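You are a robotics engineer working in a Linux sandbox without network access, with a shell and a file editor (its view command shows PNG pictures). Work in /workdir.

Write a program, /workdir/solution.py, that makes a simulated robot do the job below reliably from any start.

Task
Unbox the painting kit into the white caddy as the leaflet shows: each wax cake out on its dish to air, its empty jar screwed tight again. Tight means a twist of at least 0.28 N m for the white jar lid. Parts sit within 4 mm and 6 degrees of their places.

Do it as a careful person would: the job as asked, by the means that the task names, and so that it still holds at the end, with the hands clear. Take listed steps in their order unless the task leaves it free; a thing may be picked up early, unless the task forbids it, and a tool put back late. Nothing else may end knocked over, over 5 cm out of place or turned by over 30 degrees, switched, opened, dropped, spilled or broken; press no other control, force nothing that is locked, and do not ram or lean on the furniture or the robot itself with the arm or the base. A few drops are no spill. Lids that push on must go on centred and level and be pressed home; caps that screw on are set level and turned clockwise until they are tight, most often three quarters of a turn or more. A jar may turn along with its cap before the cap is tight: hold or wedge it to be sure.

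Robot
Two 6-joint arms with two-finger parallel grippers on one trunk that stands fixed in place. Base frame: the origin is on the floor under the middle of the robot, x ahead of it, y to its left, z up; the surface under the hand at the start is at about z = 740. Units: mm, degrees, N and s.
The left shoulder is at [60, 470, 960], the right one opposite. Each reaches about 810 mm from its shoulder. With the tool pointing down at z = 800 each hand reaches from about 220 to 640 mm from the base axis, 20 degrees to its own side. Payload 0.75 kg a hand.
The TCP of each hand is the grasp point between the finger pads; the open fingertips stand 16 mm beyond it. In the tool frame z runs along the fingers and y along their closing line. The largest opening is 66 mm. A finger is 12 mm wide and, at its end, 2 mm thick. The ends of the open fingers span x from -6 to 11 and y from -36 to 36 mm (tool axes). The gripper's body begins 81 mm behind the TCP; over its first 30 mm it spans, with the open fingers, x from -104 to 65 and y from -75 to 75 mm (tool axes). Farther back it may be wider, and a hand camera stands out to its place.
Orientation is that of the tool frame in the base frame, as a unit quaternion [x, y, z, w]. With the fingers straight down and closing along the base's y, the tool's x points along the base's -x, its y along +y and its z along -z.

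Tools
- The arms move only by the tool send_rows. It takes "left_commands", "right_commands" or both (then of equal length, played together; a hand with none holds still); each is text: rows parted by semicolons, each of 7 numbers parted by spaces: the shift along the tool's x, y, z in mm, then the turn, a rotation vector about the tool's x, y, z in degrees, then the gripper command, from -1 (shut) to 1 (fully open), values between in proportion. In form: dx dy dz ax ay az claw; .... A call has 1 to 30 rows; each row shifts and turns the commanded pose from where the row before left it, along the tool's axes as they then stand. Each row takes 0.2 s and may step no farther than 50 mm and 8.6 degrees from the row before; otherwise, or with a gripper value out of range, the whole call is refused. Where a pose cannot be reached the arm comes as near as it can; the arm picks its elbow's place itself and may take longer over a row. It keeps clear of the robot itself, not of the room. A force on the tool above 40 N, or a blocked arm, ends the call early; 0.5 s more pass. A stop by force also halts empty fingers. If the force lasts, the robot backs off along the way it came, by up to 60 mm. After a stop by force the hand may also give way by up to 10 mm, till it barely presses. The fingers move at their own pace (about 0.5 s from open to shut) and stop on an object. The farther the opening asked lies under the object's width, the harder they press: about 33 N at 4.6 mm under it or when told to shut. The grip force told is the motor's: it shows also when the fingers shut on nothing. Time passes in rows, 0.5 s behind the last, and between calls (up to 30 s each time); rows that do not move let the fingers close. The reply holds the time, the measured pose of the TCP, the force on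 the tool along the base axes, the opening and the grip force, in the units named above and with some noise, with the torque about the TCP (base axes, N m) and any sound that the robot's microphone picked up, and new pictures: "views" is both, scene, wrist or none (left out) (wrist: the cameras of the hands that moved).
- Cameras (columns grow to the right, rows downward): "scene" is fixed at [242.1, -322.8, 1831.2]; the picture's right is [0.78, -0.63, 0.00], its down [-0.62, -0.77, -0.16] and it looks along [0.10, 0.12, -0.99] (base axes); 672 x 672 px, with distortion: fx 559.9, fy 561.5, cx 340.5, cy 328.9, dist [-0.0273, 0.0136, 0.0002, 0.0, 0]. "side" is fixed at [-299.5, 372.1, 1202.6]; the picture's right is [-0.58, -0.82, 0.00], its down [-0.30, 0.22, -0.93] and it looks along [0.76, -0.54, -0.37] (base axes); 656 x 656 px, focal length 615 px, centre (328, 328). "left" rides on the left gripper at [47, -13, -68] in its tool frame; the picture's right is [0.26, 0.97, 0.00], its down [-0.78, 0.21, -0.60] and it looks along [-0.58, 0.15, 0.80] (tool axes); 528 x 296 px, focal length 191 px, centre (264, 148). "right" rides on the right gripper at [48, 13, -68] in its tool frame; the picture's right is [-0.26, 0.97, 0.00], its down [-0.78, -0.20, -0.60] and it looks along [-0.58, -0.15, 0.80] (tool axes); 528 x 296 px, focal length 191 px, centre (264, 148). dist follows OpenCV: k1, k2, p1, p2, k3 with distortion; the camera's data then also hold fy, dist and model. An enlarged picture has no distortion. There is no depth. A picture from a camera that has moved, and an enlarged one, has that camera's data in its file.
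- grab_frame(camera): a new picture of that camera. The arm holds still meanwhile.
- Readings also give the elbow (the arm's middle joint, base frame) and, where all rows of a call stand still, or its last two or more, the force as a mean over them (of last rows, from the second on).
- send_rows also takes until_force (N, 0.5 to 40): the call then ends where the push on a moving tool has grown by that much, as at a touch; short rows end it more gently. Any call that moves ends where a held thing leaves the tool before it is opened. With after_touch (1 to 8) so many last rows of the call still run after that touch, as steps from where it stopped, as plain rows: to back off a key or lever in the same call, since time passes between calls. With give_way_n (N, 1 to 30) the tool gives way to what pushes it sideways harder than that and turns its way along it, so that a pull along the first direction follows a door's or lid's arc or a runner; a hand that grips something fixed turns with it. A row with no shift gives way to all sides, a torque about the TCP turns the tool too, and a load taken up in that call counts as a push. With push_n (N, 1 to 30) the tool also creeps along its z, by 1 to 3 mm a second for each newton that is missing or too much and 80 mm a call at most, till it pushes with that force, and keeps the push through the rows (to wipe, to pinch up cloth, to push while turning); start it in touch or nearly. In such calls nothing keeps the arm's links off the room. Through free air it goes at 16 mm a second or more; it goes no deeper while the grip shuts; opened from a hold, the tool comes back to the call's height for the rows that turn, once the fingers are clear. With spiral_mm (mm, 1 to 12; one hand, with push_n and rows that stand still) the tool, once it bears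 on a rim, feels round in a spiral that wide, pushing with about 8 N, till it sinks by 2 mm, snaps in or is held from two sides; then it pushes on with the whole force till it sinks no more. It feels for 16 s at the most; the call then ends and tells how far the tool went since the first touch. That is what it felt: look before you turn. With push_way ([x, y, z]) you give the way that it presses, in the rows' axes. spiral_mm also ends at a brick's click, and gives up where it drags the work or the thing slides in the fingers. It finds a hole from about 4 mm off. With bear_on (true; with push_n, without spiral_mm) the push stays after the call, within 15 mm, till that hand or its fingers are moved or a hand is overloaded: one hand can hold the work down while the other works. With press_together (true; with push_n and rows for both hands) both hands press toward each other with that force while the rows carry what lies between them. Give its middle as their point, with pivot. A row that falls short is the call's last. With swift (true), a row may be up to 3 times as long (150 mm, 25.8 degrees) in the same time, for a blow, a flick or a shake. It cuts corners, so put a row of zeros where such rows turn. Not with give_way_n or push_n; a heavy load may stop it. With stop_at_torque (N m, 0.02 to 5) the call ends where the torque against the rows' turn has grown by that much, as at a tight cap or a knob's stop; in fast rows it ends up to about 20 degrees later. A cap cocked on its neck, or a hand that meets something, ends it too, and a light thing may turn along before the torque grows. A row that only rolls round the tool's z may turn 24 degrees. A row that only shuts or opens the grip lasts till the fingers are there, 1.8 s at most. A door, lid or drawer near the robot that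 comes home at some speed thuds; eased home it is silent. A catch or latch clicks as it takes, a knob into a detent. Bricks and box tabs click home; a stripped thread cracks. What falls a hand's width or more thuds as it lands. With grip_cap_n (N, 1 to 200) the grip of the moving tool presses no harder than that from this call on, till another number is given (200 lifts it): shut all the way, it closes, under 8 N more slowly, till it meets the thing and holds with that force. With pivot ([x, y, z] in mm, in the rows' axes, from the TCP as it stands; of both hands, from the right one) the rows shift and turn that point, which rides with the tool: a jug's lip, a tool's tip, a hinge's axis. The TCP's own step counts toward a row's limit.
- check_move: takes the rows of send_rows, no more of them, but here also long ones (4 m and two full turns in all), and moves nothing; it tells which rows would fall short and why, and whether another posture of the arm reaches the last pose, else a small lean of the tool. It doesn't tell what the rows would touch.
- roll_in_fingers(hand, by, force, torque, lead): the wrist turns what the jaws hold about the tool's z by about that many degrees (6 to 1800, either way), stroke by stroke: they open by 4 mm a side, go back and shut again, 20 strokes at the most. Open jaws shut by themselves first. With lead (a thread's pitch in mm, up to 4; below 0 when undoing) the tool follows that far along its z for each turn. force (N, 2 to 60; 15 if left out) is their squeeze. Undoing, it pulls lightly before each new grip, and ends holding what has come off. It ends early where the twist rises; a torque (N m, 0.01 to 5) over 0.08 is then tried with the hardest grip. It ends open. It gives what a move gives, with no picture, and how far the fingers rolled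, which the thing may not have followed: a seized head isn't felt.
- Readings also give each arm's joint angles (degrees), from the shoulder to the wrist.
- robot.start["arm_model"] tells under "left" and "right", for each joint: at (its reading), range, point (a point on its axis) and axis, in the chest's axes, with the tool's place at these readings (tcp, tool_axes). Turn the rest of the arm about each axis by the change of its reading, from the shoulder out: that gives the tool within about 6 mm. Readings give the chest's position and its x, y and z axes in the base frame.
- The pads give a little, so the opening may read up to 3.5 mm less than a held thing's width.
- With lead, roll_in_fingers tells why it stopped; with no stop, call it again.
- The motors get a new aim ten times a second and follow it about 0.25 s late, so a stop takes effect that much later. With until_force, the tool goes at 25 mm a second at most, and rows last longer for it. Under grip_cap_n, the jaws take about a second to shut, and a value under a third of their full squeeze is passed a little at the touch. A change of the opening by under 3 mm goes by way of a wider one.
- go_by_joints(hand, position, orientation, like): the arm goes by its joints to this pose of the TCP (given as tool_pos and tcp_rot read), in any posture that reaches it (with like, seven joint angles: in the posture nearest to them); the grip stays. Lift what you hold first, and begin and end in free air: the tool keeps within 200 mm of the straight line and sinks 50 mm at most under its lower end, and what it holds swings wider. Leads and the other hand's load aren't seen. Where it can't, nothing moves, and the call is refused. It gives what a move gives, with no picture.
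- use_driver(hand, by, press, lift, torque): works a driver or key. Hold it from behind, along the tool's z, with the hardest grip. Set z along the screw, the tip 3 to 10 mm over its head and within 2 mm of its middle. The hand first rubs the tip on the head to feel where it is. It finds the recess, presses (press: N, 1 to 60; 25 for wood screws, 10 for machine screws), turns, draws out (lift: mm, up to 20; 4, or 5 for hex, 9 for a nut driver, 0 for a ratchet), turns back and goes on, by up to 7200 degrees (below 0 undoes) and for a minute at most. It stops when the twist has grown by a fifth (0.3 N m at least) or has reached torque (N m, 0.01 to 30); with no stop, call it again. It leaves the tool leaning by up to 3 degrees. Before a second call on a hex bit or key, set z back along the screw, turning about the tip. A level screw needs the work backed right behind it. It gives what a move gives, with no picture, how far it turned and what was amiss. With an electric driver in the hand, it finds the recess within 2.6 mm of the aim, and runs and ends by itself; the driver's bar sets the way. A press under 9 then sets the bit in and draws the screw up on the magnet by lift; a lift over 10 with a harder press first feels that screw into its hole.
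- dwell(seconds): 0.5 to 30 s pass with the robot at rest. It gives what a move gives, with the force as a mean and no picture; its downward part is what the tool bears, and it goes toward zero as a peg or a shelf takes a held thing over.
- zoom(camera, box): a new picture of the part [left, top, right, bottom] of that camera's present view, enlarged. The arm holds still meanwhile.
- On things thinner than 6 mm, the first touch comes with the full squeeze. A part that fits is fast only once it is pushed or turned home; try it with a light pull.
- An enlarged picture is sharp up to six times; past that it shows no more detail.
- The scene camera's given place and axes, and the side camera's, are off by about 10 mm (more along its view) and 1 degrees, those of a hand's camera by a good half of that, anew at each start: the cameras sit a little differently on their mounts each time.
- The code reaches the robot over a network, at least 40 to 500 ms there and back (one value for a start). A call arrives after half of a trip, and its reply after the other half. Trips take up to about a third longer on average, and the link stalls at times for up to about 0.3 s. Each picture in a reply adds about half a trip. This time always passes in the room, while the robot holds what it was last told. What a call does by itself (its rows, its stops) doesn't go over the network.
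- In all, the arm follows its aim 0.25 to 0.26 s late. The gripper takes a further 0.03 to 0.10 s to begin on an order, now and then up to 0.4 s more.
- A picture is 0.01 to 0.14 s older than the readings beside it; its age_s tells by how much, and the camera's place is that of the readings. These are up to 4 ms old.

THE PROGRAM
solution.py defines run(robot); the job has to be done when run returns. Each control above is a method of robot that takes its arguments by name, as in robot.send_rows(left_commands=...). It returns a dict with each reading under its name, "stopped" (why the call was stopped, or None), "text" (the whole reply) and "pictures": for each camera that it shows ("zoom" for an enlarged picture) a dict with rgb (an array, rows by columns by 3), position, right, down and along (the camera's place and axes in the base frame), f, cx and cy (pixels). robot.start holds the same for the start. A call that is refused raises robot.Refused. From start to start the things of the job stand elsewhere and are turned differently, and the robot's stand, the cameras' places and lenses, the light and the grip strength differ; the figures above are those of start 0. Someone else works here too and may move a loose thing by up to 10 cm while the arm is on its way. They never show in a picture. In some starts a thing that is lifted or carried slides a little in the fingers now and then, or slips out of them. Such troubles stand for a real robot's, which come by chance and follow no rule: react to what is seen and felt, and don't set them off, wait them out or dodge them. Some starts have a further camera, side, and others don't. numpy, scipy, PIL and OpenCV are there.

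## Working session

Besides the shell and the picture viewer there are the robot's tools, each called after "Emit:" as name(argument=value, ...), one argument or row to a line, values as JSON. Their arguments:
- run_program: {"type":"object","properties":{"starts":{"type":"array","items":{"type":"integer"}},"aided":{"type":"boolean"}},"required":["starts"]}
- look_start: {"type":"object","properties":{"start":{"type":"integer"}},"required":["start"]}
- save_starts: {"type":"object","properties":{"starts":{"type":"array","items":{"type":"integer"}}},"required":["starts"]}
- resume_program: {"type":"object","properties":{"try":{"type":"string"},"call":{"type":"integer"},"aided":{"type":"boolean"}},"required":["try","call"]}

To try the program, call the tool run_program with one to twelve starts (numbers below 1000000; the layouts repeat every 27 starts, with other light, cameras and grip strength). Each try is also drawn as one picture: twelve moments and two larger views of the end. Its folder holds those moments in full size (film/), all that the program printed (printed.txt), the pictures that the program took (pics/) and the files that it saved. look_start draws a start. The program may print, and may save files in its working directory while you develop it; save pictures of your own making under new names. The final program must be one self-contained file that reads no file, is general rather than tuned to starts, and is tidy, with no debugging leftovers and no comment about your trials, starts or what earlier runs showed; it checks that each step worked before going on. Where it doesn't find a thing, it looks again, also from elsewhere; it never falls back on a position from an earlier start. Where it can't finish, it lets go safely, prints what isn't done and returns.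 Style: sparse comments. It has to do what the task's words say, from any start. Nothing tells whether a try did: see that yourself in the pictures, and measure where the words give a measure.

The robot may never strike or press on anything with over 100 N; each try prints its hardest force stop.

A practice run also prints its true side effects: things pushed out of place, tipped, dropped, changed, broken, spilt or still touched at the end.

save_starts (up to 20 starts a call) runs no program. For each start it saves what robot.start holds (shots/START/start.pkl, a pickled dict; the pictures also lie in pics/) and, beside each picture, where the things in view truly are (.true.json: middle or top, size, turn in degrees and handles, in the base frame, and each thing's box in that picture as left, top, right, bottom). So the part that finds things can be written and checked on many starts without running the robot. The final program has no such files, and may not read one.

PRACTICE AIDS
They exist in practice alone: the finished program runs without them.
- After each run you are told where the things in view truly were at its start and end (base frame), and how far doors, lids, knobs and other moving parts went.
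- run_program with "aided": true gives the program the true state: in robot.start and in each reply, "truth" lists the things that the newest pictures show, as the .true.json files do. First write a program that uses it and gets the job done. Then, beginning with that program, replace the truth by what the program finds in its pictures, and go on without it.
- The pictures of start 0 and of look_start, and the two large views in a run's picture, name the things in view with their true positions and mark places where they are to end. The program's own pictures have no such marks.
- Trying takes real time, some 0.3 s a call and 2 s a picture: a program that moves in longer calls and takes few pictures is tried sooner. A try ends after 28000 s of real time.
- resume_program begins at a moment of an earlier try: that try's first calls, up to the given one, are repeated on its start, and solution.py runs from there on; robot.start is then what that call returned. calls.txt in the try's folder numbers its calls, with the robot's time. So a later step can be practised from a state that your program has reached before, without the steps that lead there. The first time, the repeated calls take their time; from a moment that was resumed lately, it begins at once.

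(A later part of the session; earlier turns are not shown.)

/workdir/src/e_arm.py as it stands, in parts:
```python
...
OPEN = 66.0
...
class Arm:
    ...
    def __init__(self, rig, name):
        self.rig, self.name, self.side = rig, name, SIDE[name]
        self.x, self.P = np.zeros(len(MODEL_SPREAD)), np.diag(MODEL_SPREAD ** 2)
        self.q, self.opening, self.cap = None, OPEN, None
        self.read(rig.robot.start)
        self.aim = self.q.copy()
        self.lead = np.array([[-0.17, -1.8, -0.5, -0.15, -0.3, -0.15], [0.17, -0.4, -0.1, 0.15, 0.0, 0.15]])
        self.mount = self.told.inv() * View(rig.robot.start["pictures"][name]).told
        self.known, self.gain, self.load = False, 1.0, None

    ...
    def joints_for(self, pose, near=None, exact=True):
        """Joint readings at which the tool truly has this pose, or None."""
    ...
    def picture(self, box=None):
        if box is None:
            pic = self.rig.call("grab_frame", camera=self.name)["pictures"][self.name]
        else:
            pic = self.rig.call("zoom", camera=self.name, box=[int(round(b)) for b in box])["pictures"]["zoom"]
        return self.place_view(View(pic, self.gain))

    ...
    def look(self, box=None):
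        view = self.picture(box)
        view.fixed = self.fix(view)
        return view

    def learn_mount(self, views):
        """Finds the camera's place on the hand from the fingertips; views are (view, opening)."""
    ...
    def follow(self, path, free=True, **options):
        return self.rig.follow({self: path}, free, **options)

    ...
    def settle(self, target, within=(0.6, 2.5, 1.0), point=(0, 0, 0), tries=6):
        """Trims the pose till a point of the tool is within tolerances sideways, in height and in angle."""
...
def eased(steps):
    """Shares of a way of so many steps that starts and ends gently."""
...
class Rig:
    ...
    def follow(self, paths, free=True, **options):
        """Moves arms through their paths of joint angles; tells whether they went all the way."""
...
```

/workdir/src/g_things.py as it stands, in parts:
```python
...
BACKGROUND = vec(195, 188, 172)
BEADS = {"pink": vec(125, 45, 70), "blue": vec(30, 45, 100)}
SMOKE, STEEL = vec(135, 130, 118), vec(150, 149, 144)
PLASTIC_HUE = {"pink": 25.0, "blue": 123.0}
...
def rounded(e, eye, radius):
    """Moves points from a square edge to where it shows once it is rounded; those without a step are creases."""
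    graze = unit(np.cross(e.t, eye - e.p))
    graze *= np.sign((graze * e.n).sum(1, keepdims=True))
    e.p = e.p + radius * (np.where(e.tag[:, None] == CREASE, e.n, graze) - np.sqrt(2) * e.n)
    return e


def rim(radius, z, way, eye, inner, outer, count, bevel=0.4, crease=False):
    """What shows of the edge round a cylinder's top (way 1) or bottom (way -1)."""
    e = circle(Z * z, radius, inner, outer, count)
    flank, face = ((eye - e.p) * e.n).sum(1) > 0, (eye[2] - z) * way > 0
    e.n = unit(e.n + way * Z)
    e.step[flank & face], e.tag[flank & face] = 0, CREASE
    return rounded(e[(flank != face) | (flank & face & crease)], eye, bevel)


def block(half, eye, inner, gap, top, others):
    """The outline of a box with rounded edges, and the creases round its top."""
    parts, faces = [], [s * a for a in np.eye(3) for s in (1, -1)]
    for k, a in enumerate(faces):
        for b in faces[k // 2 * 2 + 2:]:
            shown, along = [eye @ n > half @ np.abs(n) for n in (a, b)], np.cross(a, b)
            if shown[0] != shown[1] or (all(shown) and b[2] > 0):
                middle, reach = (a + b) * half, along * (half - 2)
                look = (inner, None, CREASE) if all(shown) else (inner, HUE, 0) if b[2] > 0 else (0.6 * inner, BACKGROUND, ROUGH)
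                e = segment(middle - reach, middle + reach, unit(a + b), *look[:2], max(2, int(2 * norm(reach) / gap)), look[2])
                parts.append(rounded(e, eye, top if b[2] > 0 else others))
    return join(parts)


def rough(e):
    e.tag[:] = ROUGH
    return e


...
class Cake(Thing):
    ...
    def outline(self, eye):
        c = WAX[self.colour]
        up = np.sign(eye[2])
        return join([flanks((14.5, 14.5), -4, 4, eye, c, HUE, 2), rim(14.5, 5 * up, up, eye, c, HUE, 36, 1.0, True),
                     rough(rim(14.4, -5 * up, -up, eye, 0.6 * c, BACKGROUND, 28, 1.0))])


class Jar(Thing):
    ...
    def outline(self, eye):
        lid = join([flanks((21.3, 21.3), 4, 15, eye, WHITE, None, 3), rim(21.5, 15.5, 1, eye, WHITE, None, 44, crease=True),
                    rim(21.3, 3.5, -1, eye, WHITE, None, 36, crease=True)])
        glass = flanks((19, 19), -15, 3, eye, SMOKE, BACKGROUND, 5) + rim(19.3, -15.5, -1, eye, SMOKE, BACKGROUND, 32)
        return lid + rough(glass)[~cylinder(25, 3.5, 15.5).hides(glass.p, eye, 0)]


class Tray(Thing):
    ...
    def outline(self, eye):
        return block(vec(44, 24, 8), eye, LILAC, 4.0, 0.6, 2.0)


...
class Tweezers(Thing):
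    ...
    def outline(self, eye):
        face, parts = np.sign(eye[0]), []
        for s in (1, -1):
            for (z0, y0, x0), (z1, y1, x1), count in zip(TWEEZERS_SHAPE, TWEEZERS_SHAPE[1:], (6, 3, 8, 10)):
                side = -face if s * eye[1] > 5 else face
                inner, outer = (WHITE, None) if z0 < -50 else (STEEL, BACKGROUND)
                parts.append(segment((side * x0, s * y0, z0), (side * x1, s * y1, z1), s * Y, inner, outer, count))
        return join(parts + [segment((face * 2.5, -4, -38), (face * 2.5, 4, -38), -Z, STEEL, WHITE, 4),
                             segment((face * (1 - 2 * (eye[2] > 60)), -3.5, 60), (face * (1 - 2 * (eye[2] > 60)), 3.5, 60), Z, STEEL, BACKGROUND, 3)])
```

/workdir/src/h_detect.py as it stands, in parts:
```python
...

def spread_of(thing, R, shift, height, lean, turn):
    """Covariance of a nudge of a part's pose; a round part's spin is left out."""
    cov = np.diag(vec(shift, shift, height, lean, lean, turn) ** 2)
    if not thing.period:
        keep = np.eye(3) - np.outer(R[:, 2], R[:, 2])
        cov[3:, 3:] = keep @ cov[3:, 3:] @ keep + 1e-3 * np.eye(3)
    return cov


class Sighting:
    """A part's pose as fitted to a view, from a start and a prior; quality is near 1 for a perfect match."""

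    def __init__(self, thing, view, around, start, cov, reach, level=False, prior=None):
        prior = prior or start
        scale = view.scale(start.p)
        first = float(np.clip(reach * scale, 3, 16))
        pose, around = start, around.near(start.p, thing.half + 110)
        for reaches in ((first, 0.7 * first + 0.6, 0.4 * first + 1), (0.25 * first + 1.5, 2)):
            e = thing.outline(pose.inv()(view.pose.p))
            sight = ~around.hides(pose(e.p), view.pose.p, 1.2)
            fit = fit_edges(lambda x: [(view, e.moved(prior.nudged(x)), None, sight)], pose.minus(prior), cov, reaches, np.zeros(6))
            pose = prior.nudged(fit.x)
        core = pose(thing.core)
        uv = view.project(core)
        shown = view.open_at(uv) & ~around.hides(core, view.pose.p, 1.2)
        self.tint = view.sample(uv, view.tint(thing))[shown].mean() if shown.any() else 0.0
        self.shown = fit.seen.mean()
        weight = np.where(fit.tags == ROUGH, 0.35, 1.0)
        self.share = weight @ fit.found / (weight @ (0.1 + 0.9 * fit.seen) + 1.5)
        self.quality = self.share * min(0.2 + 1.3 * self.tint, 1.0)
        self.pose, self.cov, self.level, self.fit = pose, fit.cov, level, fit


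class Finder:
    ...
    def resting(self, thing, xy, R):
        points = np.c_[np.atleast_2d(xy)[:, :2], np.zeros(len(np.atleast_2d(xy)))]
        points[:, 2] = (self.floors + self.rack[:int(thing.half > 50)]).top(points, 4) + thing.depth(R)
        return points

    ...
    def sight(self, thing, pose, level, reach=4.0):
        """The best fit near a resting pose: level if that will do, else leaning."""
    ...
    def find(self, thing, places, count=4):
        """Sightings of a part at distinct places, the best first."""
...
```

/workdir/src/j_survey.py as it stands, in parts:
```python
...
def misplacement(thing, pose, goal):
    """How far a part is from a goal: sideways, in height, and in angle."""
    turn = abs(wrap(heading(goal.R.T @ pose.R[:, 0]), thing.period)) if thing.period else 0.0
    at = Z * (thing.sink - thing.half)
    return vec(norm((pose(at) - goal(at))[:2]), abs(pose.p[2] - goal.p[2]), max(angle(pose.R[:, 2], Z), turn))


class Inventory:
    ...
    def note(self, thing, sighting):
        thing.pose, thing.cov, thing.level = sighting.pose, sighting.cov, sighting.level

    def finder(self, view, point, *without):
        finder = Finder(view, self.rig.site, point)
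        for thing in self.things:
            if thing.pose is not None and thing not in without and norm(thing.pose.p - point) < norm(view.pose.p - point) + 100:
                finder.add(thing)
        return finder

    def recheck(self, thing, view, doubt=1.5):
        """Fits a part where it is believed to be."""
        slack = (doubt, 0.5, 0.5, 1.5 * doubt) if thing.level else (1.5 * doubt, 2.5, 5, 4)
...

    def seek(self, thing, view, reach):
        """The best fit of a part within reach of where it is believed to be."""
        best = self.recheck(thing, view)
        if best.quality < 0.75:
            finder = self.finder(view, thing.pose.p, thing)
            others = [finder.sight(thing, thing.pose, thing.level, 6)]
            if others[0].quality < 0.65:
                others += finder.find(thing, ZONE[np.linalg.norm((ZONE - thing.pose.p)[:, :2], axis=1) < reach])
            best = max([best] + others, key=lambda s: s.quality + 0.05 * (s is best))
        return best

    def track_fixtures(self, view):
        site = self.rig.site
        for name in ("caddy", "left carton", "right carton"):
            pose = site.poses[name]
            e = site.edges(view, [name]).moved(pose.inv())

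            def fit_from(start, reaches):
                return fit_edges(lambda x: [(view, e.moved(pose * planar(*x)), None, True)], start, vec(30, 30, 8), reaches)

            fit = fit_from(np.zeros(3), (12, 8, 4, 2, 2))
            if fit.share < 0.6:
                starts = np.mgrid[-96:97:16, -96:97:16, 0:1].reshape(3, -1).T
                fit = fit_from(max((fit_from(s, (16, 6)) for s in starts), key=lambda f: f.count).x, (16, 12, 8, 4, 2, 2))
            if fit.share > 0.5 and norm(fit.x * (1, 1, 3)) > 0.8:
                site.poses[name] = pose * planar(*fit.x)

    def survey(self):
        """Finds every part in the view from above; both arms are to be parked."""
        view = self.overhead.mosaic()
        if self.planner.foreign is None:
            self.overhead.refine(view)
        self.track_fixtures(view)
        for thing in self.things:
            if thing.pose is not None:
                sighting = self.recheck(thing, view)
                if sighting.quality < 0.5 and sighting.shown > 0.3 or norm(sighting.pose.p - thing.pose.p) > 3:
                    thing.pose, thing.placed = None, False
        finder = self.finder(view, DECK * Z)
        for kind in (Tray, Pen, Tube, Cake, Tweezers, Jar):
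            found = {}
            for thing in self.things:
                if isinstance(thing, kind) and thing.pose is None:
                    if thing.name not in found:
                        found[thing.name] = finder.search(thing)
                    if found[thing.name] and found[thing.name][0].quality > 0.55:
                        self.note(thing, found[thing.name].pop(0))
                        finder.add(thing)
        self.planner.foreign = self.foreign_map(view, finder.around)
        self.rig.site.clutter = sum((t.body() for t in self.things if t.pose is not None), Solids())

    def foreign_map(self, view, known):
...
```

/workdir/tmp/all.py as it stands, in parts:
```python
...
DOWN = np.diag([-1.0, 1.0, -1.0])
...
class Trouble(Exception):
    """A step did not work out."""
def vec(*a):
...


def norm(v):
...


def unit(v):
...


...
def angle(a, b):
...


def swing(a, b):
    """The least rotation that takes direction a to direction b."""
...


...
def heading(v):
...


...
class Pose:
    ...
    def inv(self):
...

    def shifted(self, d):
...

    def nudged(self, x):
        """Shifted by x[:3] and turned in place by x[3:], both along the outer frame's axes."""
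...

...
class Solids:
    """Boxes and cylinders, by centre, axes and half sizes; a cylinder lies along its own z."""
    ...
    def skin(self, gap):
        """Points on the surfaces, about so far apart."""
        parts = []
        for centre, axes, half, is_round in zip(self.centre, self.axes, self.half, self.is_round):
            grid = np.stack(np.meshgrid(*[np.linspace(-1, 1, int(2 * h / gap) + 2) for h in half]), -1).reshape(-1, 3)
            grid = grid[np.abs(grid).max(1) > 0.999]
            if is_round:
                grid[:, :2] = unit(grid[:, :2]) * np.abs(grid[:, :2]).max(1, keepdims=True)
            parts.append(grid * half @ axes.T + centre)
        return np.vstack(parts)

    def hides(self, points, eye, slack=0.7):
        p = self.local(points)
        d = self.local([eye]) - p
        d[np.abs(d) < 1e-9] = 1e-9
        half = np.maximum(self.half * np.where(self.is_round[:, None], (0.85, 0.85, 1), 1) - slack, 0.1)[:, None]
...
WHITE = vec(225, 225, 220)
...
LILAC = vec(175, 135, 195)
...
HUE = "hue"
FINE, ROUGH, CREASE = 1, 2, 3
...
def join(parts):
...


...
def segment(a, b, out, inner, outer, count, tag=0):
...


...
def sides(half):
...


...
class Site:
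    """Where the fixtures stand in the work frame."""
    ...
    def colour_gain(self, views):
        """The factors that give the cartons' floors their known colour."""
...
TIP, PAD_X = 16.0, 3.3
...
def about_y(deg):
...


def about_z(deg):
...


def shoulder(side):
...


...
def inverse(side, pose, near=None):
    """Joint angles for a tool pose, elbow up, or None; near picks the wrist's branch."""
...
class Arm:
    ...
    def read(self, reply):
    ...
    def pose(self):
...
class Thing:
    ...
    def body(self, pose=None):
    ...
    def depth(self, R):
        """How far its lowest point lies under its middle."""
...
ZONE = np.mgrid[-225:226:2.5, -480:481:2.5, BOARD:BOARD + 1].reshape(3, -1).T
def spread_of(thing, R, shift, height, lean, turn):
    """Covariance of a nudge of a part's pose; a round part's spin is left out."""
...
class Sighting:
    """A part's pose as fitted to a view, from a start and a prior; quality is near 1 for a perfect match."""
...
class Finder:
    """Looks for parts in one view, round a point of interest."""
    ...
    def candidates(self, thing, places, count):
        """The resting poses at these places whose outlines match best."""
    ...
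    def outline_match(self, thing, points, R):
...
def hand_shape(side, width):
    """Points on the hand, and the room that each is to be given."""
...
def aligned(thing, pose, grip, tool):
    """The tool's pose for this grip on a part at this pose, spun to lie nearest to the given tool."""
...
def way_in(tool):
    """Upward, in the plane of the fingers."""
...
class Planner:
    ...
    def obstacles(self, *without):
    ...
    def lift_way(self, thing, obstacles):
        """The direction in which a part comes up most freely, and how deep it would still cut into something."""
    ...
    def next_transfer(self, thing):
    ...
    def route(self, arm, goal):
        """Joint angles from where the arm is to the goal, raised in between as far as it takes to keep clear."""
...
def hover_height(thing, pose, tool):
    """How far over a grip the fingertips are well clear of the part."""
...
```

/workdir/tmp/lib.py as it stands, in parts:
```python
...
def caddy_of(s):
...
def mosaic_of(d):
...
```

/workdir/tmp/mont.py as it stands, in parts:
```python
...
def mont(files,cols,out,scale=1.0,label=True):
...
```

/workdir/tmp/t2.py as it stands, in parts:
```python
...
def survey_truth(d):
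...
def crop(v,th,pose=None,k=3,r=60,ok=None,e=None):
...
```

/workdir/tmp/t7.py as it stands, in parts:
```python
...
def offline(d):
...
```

View /workdir/tmp/m.png

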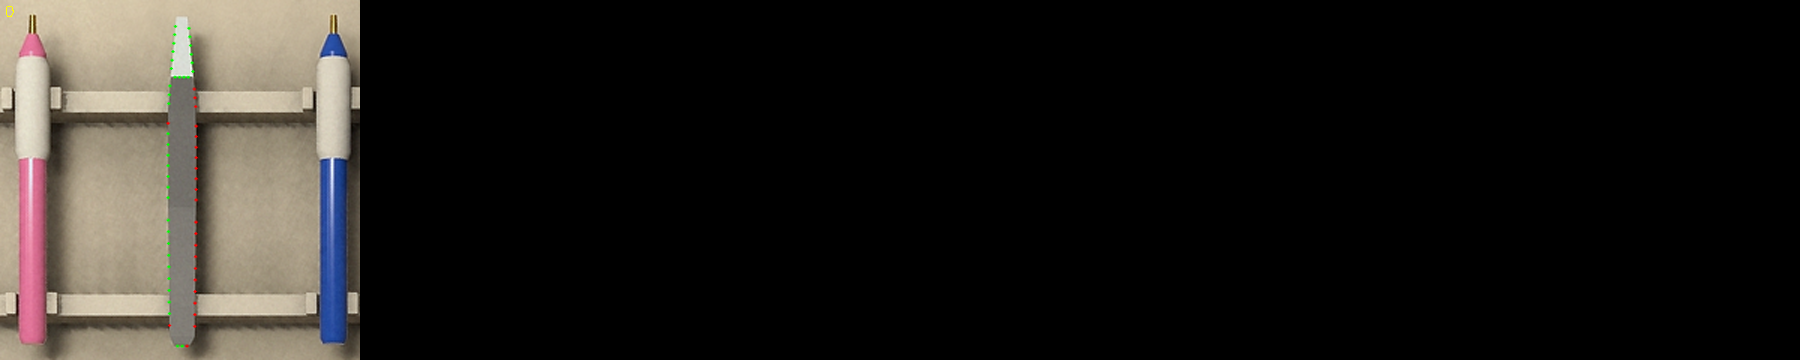

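```bash
cd /workdir && python3 - <<'E'
p='/workdir/src/g_things.py'; s=open(p).read()
s=s.replace('''                inner, outer = (WHITE, None) if z0 < -50 else (STEEL, BACKGROUND)
                parts.append(segment((side * x0, s * y0, z0), (side * x1, s * y1, z1), s * Y, inner, outer, count))
        return join(parts + [segment((face * 2.5, -4, -38), (face * 2.5, 4, -38), -Z, STEEL, WHITE, 4),
                             segment((face * (1 - 2 * (eye[2] > 60)), -3.5, 60), (face * (1 - 2 * (eye[2] > 60)), 3.5, 60), Z, STEEL, BACKGROUND, 3)])''','''                parts.append(segment((side * x0, s * y0, z0), (side * x1, s * y1, z1), s * Y, STEEL, None, count))
        end = -face if eye[2] > 60 else face
        return join(parts + [segment((face * 2.5, -4, -38), (face * 2.5, 4, -38), -Z, STEEL, WHITE, 8),
                             segment((end, -3, 60), (end, 3, 60), Z, STEEL, None, 4)])''').replace('vec(150, 149, 144)','vec(110, 110, 105)')
open(p,'w').write(s)
E
cat > tmp/t6.py <<'E'
__name__='x'; exec(open('/workdir/tmp/t2.py').read())
ims=[]
for s,name in [a.split(':') for a in sys.argv[1:]]:
    d=glob.glob(f'runs/*_start{s}')[-1]; v=mosaic_of(d); T=survey_truth(d); site=Site()
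    F=Finder(v,site,vec(0,0,760))
    for th in [t for t in T if name in t.name]:
      print(s,name,th.pose.p)
      for p,l in [(th.pose,True)]+F.candidates(th,ZONE[np.linalg.norm(ZONE-th.pose.p,axis=1)<50],1): 
        x=Sighting(th,v,F.around,p,spread_of(th,p.R,6,.3,.3,10),4,True); print('  ',p.p,p.R[:,2],F.outline_match(th,p.p[None],p.R),round(x.share,2),x.tint,x.pose.p)
        e=th.outline(x.pose.inv()(v.pose.p))
        ims.append(crop(v,th,x.pose,r=100,k=2.2,ok=x.fit.found if len(e)==len(x.fit.found) else None))
mont(ims,4,'tmp/m.png')
E
python3 tmp/t6.py 28:tray 29:tray
```

```text
28 tray [-20. 282. 761.]
   [-20. 282. 761.] [0. 0. 1.] [0.58] 0.64 0.96927446 [-21.56 281.71 760.99]
   [-20. 285. 761.] [0. 0. 1.] [0.6] 0.64 0.9692304 [-21.55 281.71 760.99]
28 tray [ 60. 282. 761.]
   [ 60. 282. 761.] [0. 0. 1.] [0.6] 0.81 0.9091249 [ 60.12 281.7  760.99]
   [ 60. 285. 761.] [0. 0. 1.] [0.61] 0.73 0.9470789 [ 60.83 281.69 760.99]
29 tray [ -5. 223. 761.]
   [ -5. 223. 761.] [0. 0. 1.] [0.52] 0.73 0.66176265 [ -4.76 221.29 761.02]
   [ -5.  222.5 761. ] [0. 0. 1.] [0.51] 0.64 0.7182663 [ -3.92 220.92 761.  ]
29 tray [ 72. 298. 761.]
   [ 72. 298. 761.] [0. 0. 1.] [0.54] 0.84 0.8202089 [ 72.2  298.07 761.02]
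   [ 70.  297.5 761. ] [0. 0. 1.] [0.63] 0.84 0.8202089 [ 72.2  298.07 761.02]
```

View /workdir/tmp/m.png

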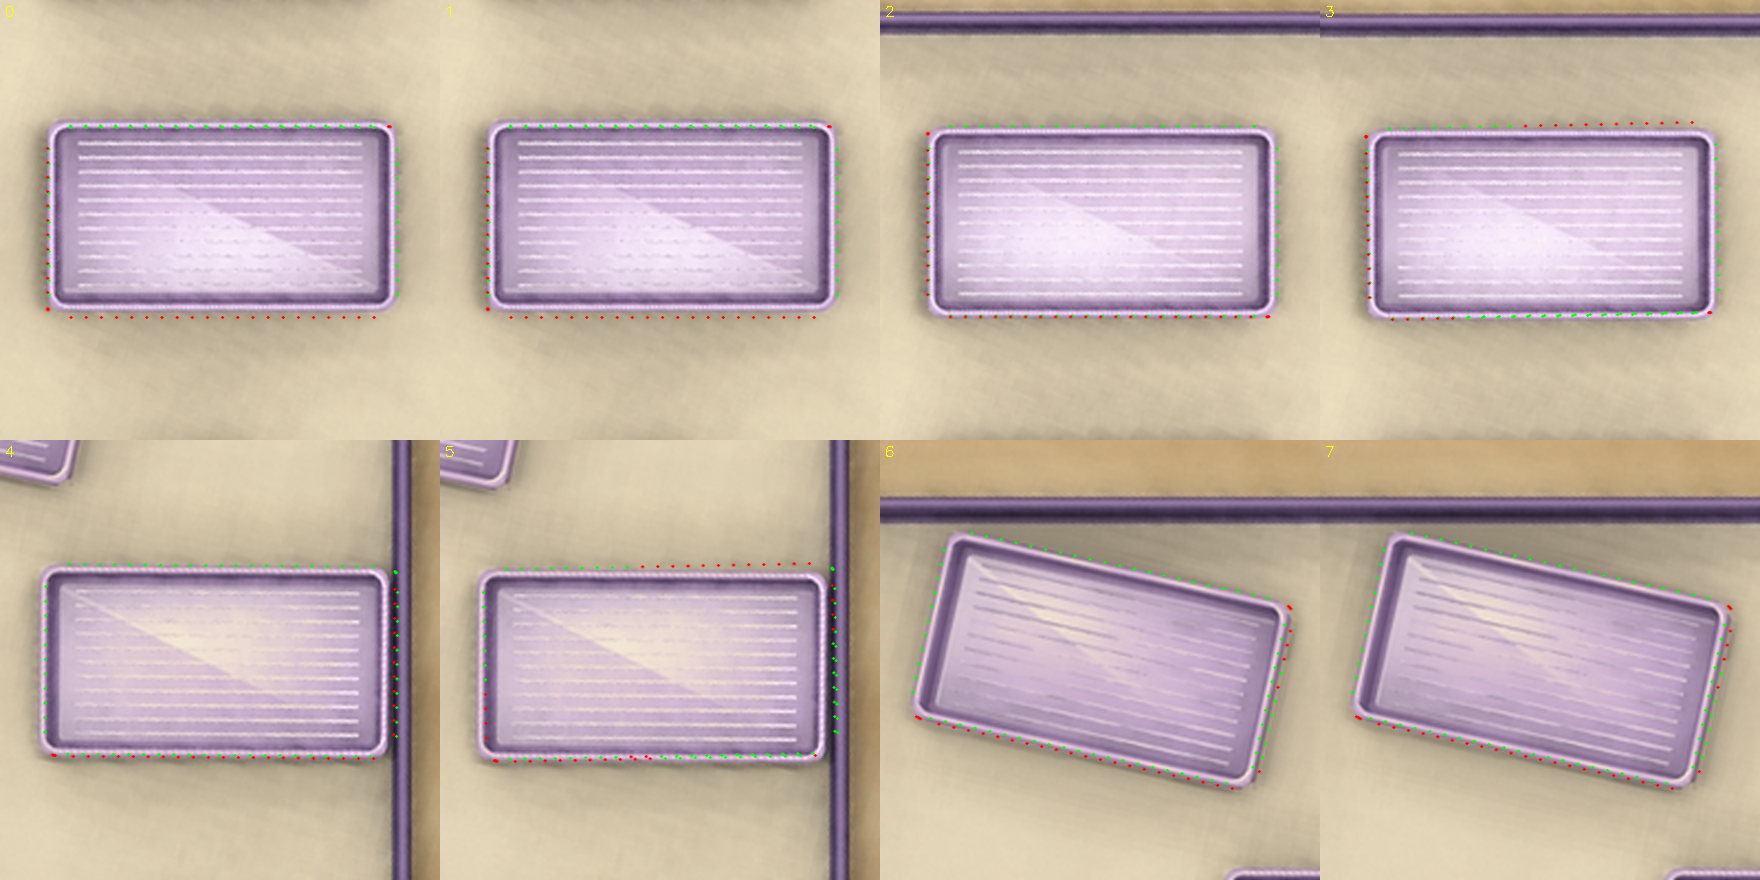

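```bash
cd /workdir && python3 - <<'E'
p='/workdir/src/g_things.py'; s=open(p).read()
a=s.index('def block('); b=s.index('def rough')
s=s[:a]+s[b:]
s=s.replace('''        return block(vec(44, 24, 8), eye, LILAC, 4.0, 0.6, 2.0)
''','''        parts = []
        for out, along, reach, half in sides((44, 24)):
            def line(inset, z, n, inner, outer, tag=0, gap=4.0):
                middle, ends = out * (reach - inset) + Z * z, along * (half - 2)
                return segment(middle - ends, middle + ends, unit(n), inner, outer, int(2 * half / gap), tag)

            if unit(eye - out * reach) @ out > 0.15:
                parts += [rounded(line(0, 8, out + Z, LILAC, 0.75 * LILAC, CREASE), eye, 0.6),
                          rounded(line(0, -8, out - Z, 0.6 * LILAC, BACKGROUND, ROUGH), eye, 2.0)]
            else:
                parts += [rounded(line(0, 8, out + Z, LILAC, HUE), eye, 0.6), line(1.8, 7.8, out + Z, 0.65 * LILAC, LILAC, gap=8.0)]
        return join(parts)
''')
s=s.replace('flank, face = ((eye - e.p) * e.n).sum(1) > 0, (eye[2] - z) * way > 0','flank, face = (unit(eye - e.p) * e.n).sum(1) > 0.1, (eye[2] - z) * way > 0')
s=s.replace('''it shows once it is rounded; those without a step are creases."""''','''it shows once it is rounded."""''')
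open(p,'w').write(s)
p='/workdir/src/j_survey.py'; s=open(p).read()
s=s.replace('''            fit = fit_from(np.zeros(3), (12, 8, 4, 2, 2))
''','''            fit = max((fit_from(np.zeros(3), r) for r in ((3, 2, 2), (14, 8, 4, 2, 2))), key=lambda f: f.count)
''')
open(p,'w').write(s)
E
python3 tmp/t5.py | grep -E "tray"
(python3 tmp/t7.py survey runs/011* runs/012_start{29,30,31,32,34} > tmp/o1.txt &  python3 tmp/t7.py survey runs/012_start{35,36,37,39,42,43,45} > tmp/o2.txt; wait); cat tmp/o1.txt tmp/o2.txt; python3 tmp/mont.py 4 0.7 tmp/f[2-4][0-9].png
```

```text
lilac tray ('rim', -6) typed 190 found 1.00 [-0.94 -0.73  1.48]
lilac tray ('rim', -7) typed 252 found 0.96 [-0.51  1.12  1.41]
lilac tray ('rim', 7) typed 454 found 1.00 [0.1  0.28 0.6 ]
lilac tray ('rim', 8) typed 1467 found 0.99 [-0.06 -0.    0.05]
start27 25s []
start28 26s []
start29 26s blue wax cake: MISSING; []
start30 25s blue tube: d[ 5.6 -0.4  2.9] tilt 13/0; []
start31 22s blue tube: d[ 5.4 -2.3  3.4] tilt 14/0; []
start32 23s []
start34 26s []
start35 26s pink tube: d[ 0.2 -2.8  1.8] tilt 7/0; []
start36 24s lilac tray: d[ 0.9 -0.8  1.8] tilt 1/0; []
start37 24s jar: d[ -83.8 -424.3    4.1] tilt 0/20; []
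start39 24s []
start42 23s []
start43 24s lilac tray: d[-0.7 -5.4  9.5] tilt 23/11; blue tube: d[3.3 0.8 1.7] tilt 113/72; []
start45 23s []
```

View /workdir/tmp/m.png

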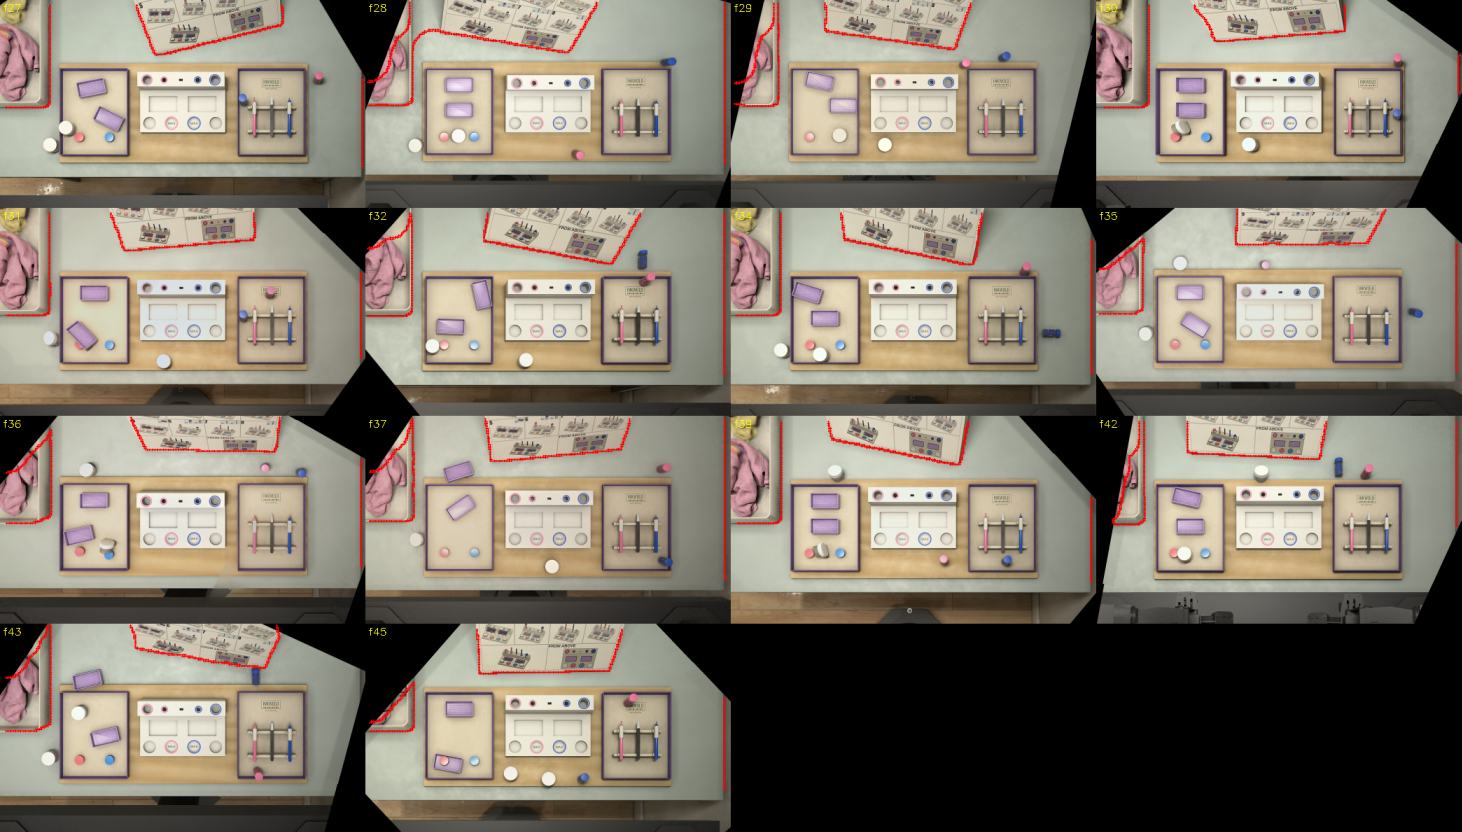

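```bash
cd /workdir
python3 - <<'E'
p='/workdir/src/j_survey.py'; s=open(p).read()
a=s.index('        best = self.recheck(thing, view)\n'); b=s.index('    def track_fixtures')
s=s[:a]+'''        best = self.recheck(thing, view)
        if best.quality > 0.75 and thing.level:
            return best
        finder, axis = self.finder(view, thing.pose.p, thing), thing.pose.R[:, 2]
        best.quality -= 0.1 * (not thing.level)
        lean = min(thing.leans, key=lambda a: abs(a - angle(axis, Z)))
        R = swing(axis, about_z(heading(axis)) @ about_y(lean) @ Z) @ thing.pose.R
        found = [best, finder.sight(thing, Pose(finder.resting(thing, thing.pose.p, R)[0], R), True, 6)]
        if not thing.level:
            found.append(finder.sight(thing, thing.pose, False, 6))
        if max(s.quality for s in found) < 0.65:
            found += finder.find(thing, ZONE[np.linalg.norm((ZONE - thing.pose.p)[:, :2], axis=1) < reach], 6)
        return max(found, key=lambda s: s.quality + 0.03 * (s is best))

'''+s[b:]
s=s.replace('''        self.rig.site.clutter = sum((t.body() for t in self.things if t.pose is not None), Solids())
''','')
s=s.replace('''    def finder(self''','''    def look(self, arm):
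        """A view of the hand's camera, placed by the fixtures."""
        bodies = [t.body(arm.pose * arm.hold if t is arm.load else None) for t in self.things if t.pose is not None]
        self.rig.site.clutter = sum(bodies, Solids())
        return arm.look()

    def finder(self''')
open(p,'w').write(s)
p='/workdir/src/e_arm.py'; s=open(p).read()
s=s.replace('self.known, self.gain, self.load = False, 1.0, None','self.known, self.gain, self.load, self.hold = False, 1.0, None, None')
open(p,'w').write(s)
E
cat > src/k_handling.py <<'E'


# ---------------------------------------------------------------- picking up and setting down

class Replan(Trouble):
    """Things are not quite as the plan took them to be."""


def parked(arm):
    return inverse(arm.side, Pose((50, 200 * arm.side, 980), about_z(-90 * arm.side) @ DOWN))


def joint_line(arm, goal):
    return [arm.q + (goal - arm.q) * share for share in eased(np.abs(goal - arm.q).max() / 5)]


class Handler:
    def __init__(self, rig, stock):
        self.rig, self.stock, self.planner, self.active = rig, stock, stock.planner, None

    def travel(self, arm, q):
        if q is None or not arm.follow(self.planner.route(arm, q)):
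            raise Trouble("the %s arm was stopped on its way" % arm.name)

    def park(self):
        if self.active:
            self.travel(self.active, parked(self.active))
            self.active = None

    def use(self, arm):
        if self.active is not arm:
            self.park()
            self.active = arm
        for attempt in range(3):
            if arm.known:
                return
            self.calibrate(arm, attempt)
        if not arm.known:
            raise Trouble("the %s hand's camera does not show the caddy" % arm.name)

    def within_reach(self, arm, tool):
        """Joint angles for a tool pose, drawn toward the shoulder as far as need be."""
        inward = unit((self.rig.from_base(shoulder(arm.side)) - tool.p) * (1, 1, 0))
        return next(q for q in (arm.joints_for(tool.shifted(15 * k * inward)) for k in range(30)) if q is not None and q[2] > 45)

    def calibrate(self, arm, attempt):
        s = arm.side
        self.travel(arm, self.within_reach(arm, Pose((-70 + 20 * attempt, (60 + 25 * attempt) * s, 960), about_z(-30 * s) @ DOWN)))
        views = []
        for opening in (40, OPEN):
            arm.grip(opening)
            views.append((arm.picture((144, 70, 384, 204)), arm.width))
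        if not arm.learn_mount(views):
            return
        view = self.stock.look(arm)
        if view.fixed:
            arm.gain = arm.gain * self.rig.site.colour_gain([view])
            self.travel(arm, self.within_reach(arm, Pose((-110, 120 * s, 890), about_z(-80 * s) @ about_y(10) @ DOWN)))
            self.stock.look(arm)

    def move(self, arm, target, step=12.0):
        if not arm.move(target, step):
            raise Trouble("the %s hand was stopped" % arm.name)

    def holds(self, arm, width):
        return max(width - 4.5, 0.4 * width) < arm.width < width + 3.5

    def pick(self, move):
        arm, thing, grip, tool = move.arm, move.thing, move.grip, move.pick.tool
        self.use(arm)
        arm.opening = move.pick.opening
        planned = thing.pose
        self.travel(arm, arm.joints_for(tool.shifted(way_in(tool) * hover_height(thing, planned, tool))))
        for stage in range(2):
            self.examine(arm, thing, 100 if stage == 0 else 10)
            if norm(thing.pose.p - planned.p) > 3 or angle(thing.pose.R[:, 2], planned.R[:, 2]) > 4 or (
                    thing.period and angle(thing.pose.R[:, 0] * np.sign(thing.pose.R[:, 0] @ planned.R[:, 0]), planned.R[:, 0]) > 4):
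                raise Replan("the %s is not where it was thought to be" % thing.name)
            tool = aligned(thing, thing.pose, grip.pose, tool)
            if stage == 0:
                over = tool.shifted(way_in(tool) * (hover_height(thing, planned, tool) - 21))
                self.move(arm, over)
                arm.settle(over, (1.0, 3.0, 1.5), PAD_POINT, 3)
                self.move(arm, tool, 5)
            arm.settle(tool, (0.8, 1.0, 1.5), PAD_POINT, 3)
        arm.grip(0, thing.squeeze)
        if not self.holds(arm, grip.width):
            arm.grip(move.pick.opening)
            raise Trouble("the fingers missed the %s" % thing.name)
        arm.load, arm.hold = thing, centred(thing, arm.pose.inv() * thing.pose, grip)
        arm.held_width, thing.placed = arm.width, False
        way = self.planner.lift_way(thing, self.planner.obstacles(thing))[0]
        self.move(arm, arm.pose.shifted(way * 30), 7)

    def examine(self, arm, thing, reach):
        sighting = self.stock.seek(thing, self.stock.look(arm), reach)
        if sighting.quality < 0.45:
            thing.pose = None
            raise Trouble("the %s is not to be seen" % thing.name)
        self.stock.note(thing, sighting)

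    def check_hold(self, arm):
        """Looks how the part sits in the fingers, and at the same time where the hand is."""
        thing = arm.load
        view = self.stock.look(arm)
        if arm.width < arm.held_width - max(0.25 * arm.held_width, 1.0):
            raise Trouble("the %s slipped out of the fingers" % thing.name)
        tool, around = view.tool, self.planner.obstacles(thing)
        pose = tool * arm.hold
        axes = np.kron(np.eye(2), tool.R)

        def fit(start, doubt):
            cov = axes @ np.diag(vec(doubt, 0.25, doubt, 0.7, 1.5 * doubt, 0.7) ** 2) @ axes.T
            return Sighting(thing, view, around, start, without_spin(thing, start.R, cov), 2 * doubt)

        best = fit(pose, 1.5)
        if best.quality < 0.6:
            starts = [pose.nudged(axes @ vec(x, 0, z, 0, a, 0)) for x, z, a in SLIDES]
            other = max((fit(s, 3) for s in starts), key=lambda s: s.quality)
            best = other if other.quality > best.quality + 0.15 else best
        if best.quality > 0.4:
            arm.hold = tool.inv() * best.pose
        return best

    def place(self, move):
        arm, thing, goal = move.arm, move.thing, move.goal
        sink = thing.sink if move.final else 0.0
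        down = -goal.R[2] * thing.depth(goal.R)

        def tool_at(height):
            return aligned(thing, goal.shifted(Z * height), arm.hold.inv(), move.drop.tool)

        def trim(height, within):
            return arm.settle(tool_at(height), (within, 1.5, 0.8), arm.hold(down))

        self.travel(arm, arm.joints_for(tool_at(sink + 24)))
        self.check_hold(arm)
        if move.final:
            for attempt in range(3):
                self.move(arm, tool_at(sink + 4), 7)
                for _ in range(3):
                    trim(sink + 4, thing.play)
                    before = arm.pose * arm.hold
                    self.check_hold(arm)
                    if norm(((arm.pose * arm.hold)(down) - before(down))[:2]) < 1.2:
                        break
                trim(sink + 3, thing.play)
                if self.lower(arm, tool_at, sink, thing):
                    break
            else:
                raise Trouble("the %s does not go into its place" % thing.name)
        else:
            self.move(arm, tool_at(6), 7)
            trim(5, 1.5)
            self.check_hold(arm)
            self.move(arm, tool_at(0), 3)
            arm.settle(tool_at(0), (2, 0.8, 1.5), arm.hold(down), 2)
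        self.release(arm, move.drop.opening, goal)
        sighting = self.stock.seek(thing, self.stock.look(arm), 40)
        self.stock.note(thing, sighting)
        thing.placed = move.final and sighting.quality > 0.4 and (misplacement(thing, thing.pose, goal) < (3, 2.5, 4)).all()

    def lower(self, arm, tool_at, sink, thing):
        """Lets the part down into its place; tells whether it went in."""
        tips = tool_at(0)(hand_shape(arm.side, round(arm.width))[0])[:, 2].min()
        last = max(0.3, thing.mouths[0][2] + 0.8 - tips)
        for height in sorted({max(sink - 5, last), max(sink - 14, last), last}, reverse=True):
            if not arm.move(tool_at(height), 2.5, free=False):
                return False
            if arm.pose.p[2] - tool_at(height).p[2] > 1.5:
                arm.follow([arm.joints_for(tool_at(height - 2))], free=False)
            if arm.pose.p[2] - tool_at(height).p[2] > 2.8:
                return False
        return True

    def release(self, arm, opening, pose):
        thing = arm.load
        arm.grip(opening)
        arm.load, thing.pose, thing.level = None, aligned(thing, pose, Pose(), arm.pose * arm.hold), True
        self.move(arm, arm.pose.shifted(way_in(arm.pose) * hover_height(thing, pose, arm.pose)), 8)

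    def transfer(self, move):
        self.pick(move)
        self.place(move)


PAD_POINT = (PAD_X, 0, TIP - 5)
SLIDES = [(x, z, a) for x, z in ((0, 0), (5, 0), (-5, 0), (0, 5), (0, -4)) for a in (0, 12, -12)]


def centred(thing, hold, grip):
    """A part's pose in the tool frame once the fingers have squared it up."""
    meant = aligned(thing, Pose(), grip.pose, hold.inv()).inv()
    turn = swing(hold.R @ meant.R[1], Y)
    return Pose((hold.p[0], meant.p[1], hold.p[2]), turn @ hold.R)
E
python3 - <<'E'
p='/workdir/src/h_detect.py'; s=open(p).read()
a=s.index('def spread_of'); b=s.index('class Sighting')
s=s[:a]+'''def without_spin(thing, R, cov):
    if not thing.period:
        keep = np.eye(3) - np.outer(R[:, 2], R[:, 2])
        cov[3:, 3:] = keep @ cov[3:, 3:] @ keep + 1e-3 * np.eye(3)
    return cov


def spread_of(thing, R, shift, height, lean, turn):
    """Covariance of a nudge of a part's pose."""
    return without_spin(thing, R, np.diag(vec(shift, shift, height, lean, lean, turn) ** 2))


'''+s[b:]
open(p,'w').write(s)
E
cat >> tmp/t7.py <<'E'
def loaded(d):
    rig,inv,v=offline(d); P,F=pickle.load(open(d+'/inv.pkl','rb')); inv.planner.foreign=F
    for t,(p,l) in zip(inv.things,P): t.pose=p and Pose(*p); t.level=l
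    return rig,inv
def tilt(T): return f"{angle(T.R[:,2],-Z)*np.sign(T.R[2,0]):.0f}"
if sys.argv[1]=='plan':
  for d in sys.argv[2:]:
    rig,inv=loaded(d); P=inv.planner; t0=time.time(); out=[]
    for th in inv.things:
        for k in range(4):
            if th.pose is None or th.placed: break
            m=P.next_transfer(th)
            if m is None: out.append(th.name+' NONE'); break
            out.append(f"{m.thing.name[0]}{m.thing.noun.split()[-1]}:{m.arm.name[0].upper()}{tilt(m.pick.tool)}/{tilt(m.drop.tool)}{'' if m.final else '>'} {m.pick.cost:.0f}+{m.drop.cost:.0f}")
            m.thing.pose=m.goal; m.thing.placed=m.final; m.thing.level=True
    print(d[-7:],caddy_of(int(d[-2:]))[:2],f'{time.time()-t0:.0f}s',' | '.join(out))
E
time python3 tmp/t7.py plan runs/011_start27
```

```text
start27 [ 470. -155.] 42s jjar:L12/12> 0+0 | pink wax cake NONE | ltray:R30/30> 4+0 | blue wax cake NONE | jjar:R12/12 0+0 | jjar:L11/12> 0+0 | jjar:R12/12 0+0 | ltray:R0/0 0+5 | ltray:L-15/-15> 1+2 | ltray:R0/0 0+5 | ptube:R24/24 0+1 | btube:R12/12 0+0 | ppen:R-24/68 4+3 | bpen:R-29/68 5+2 | tweezers NONE
real	0m42.959s
user	0m42.948s
sys	0m0.120s
```

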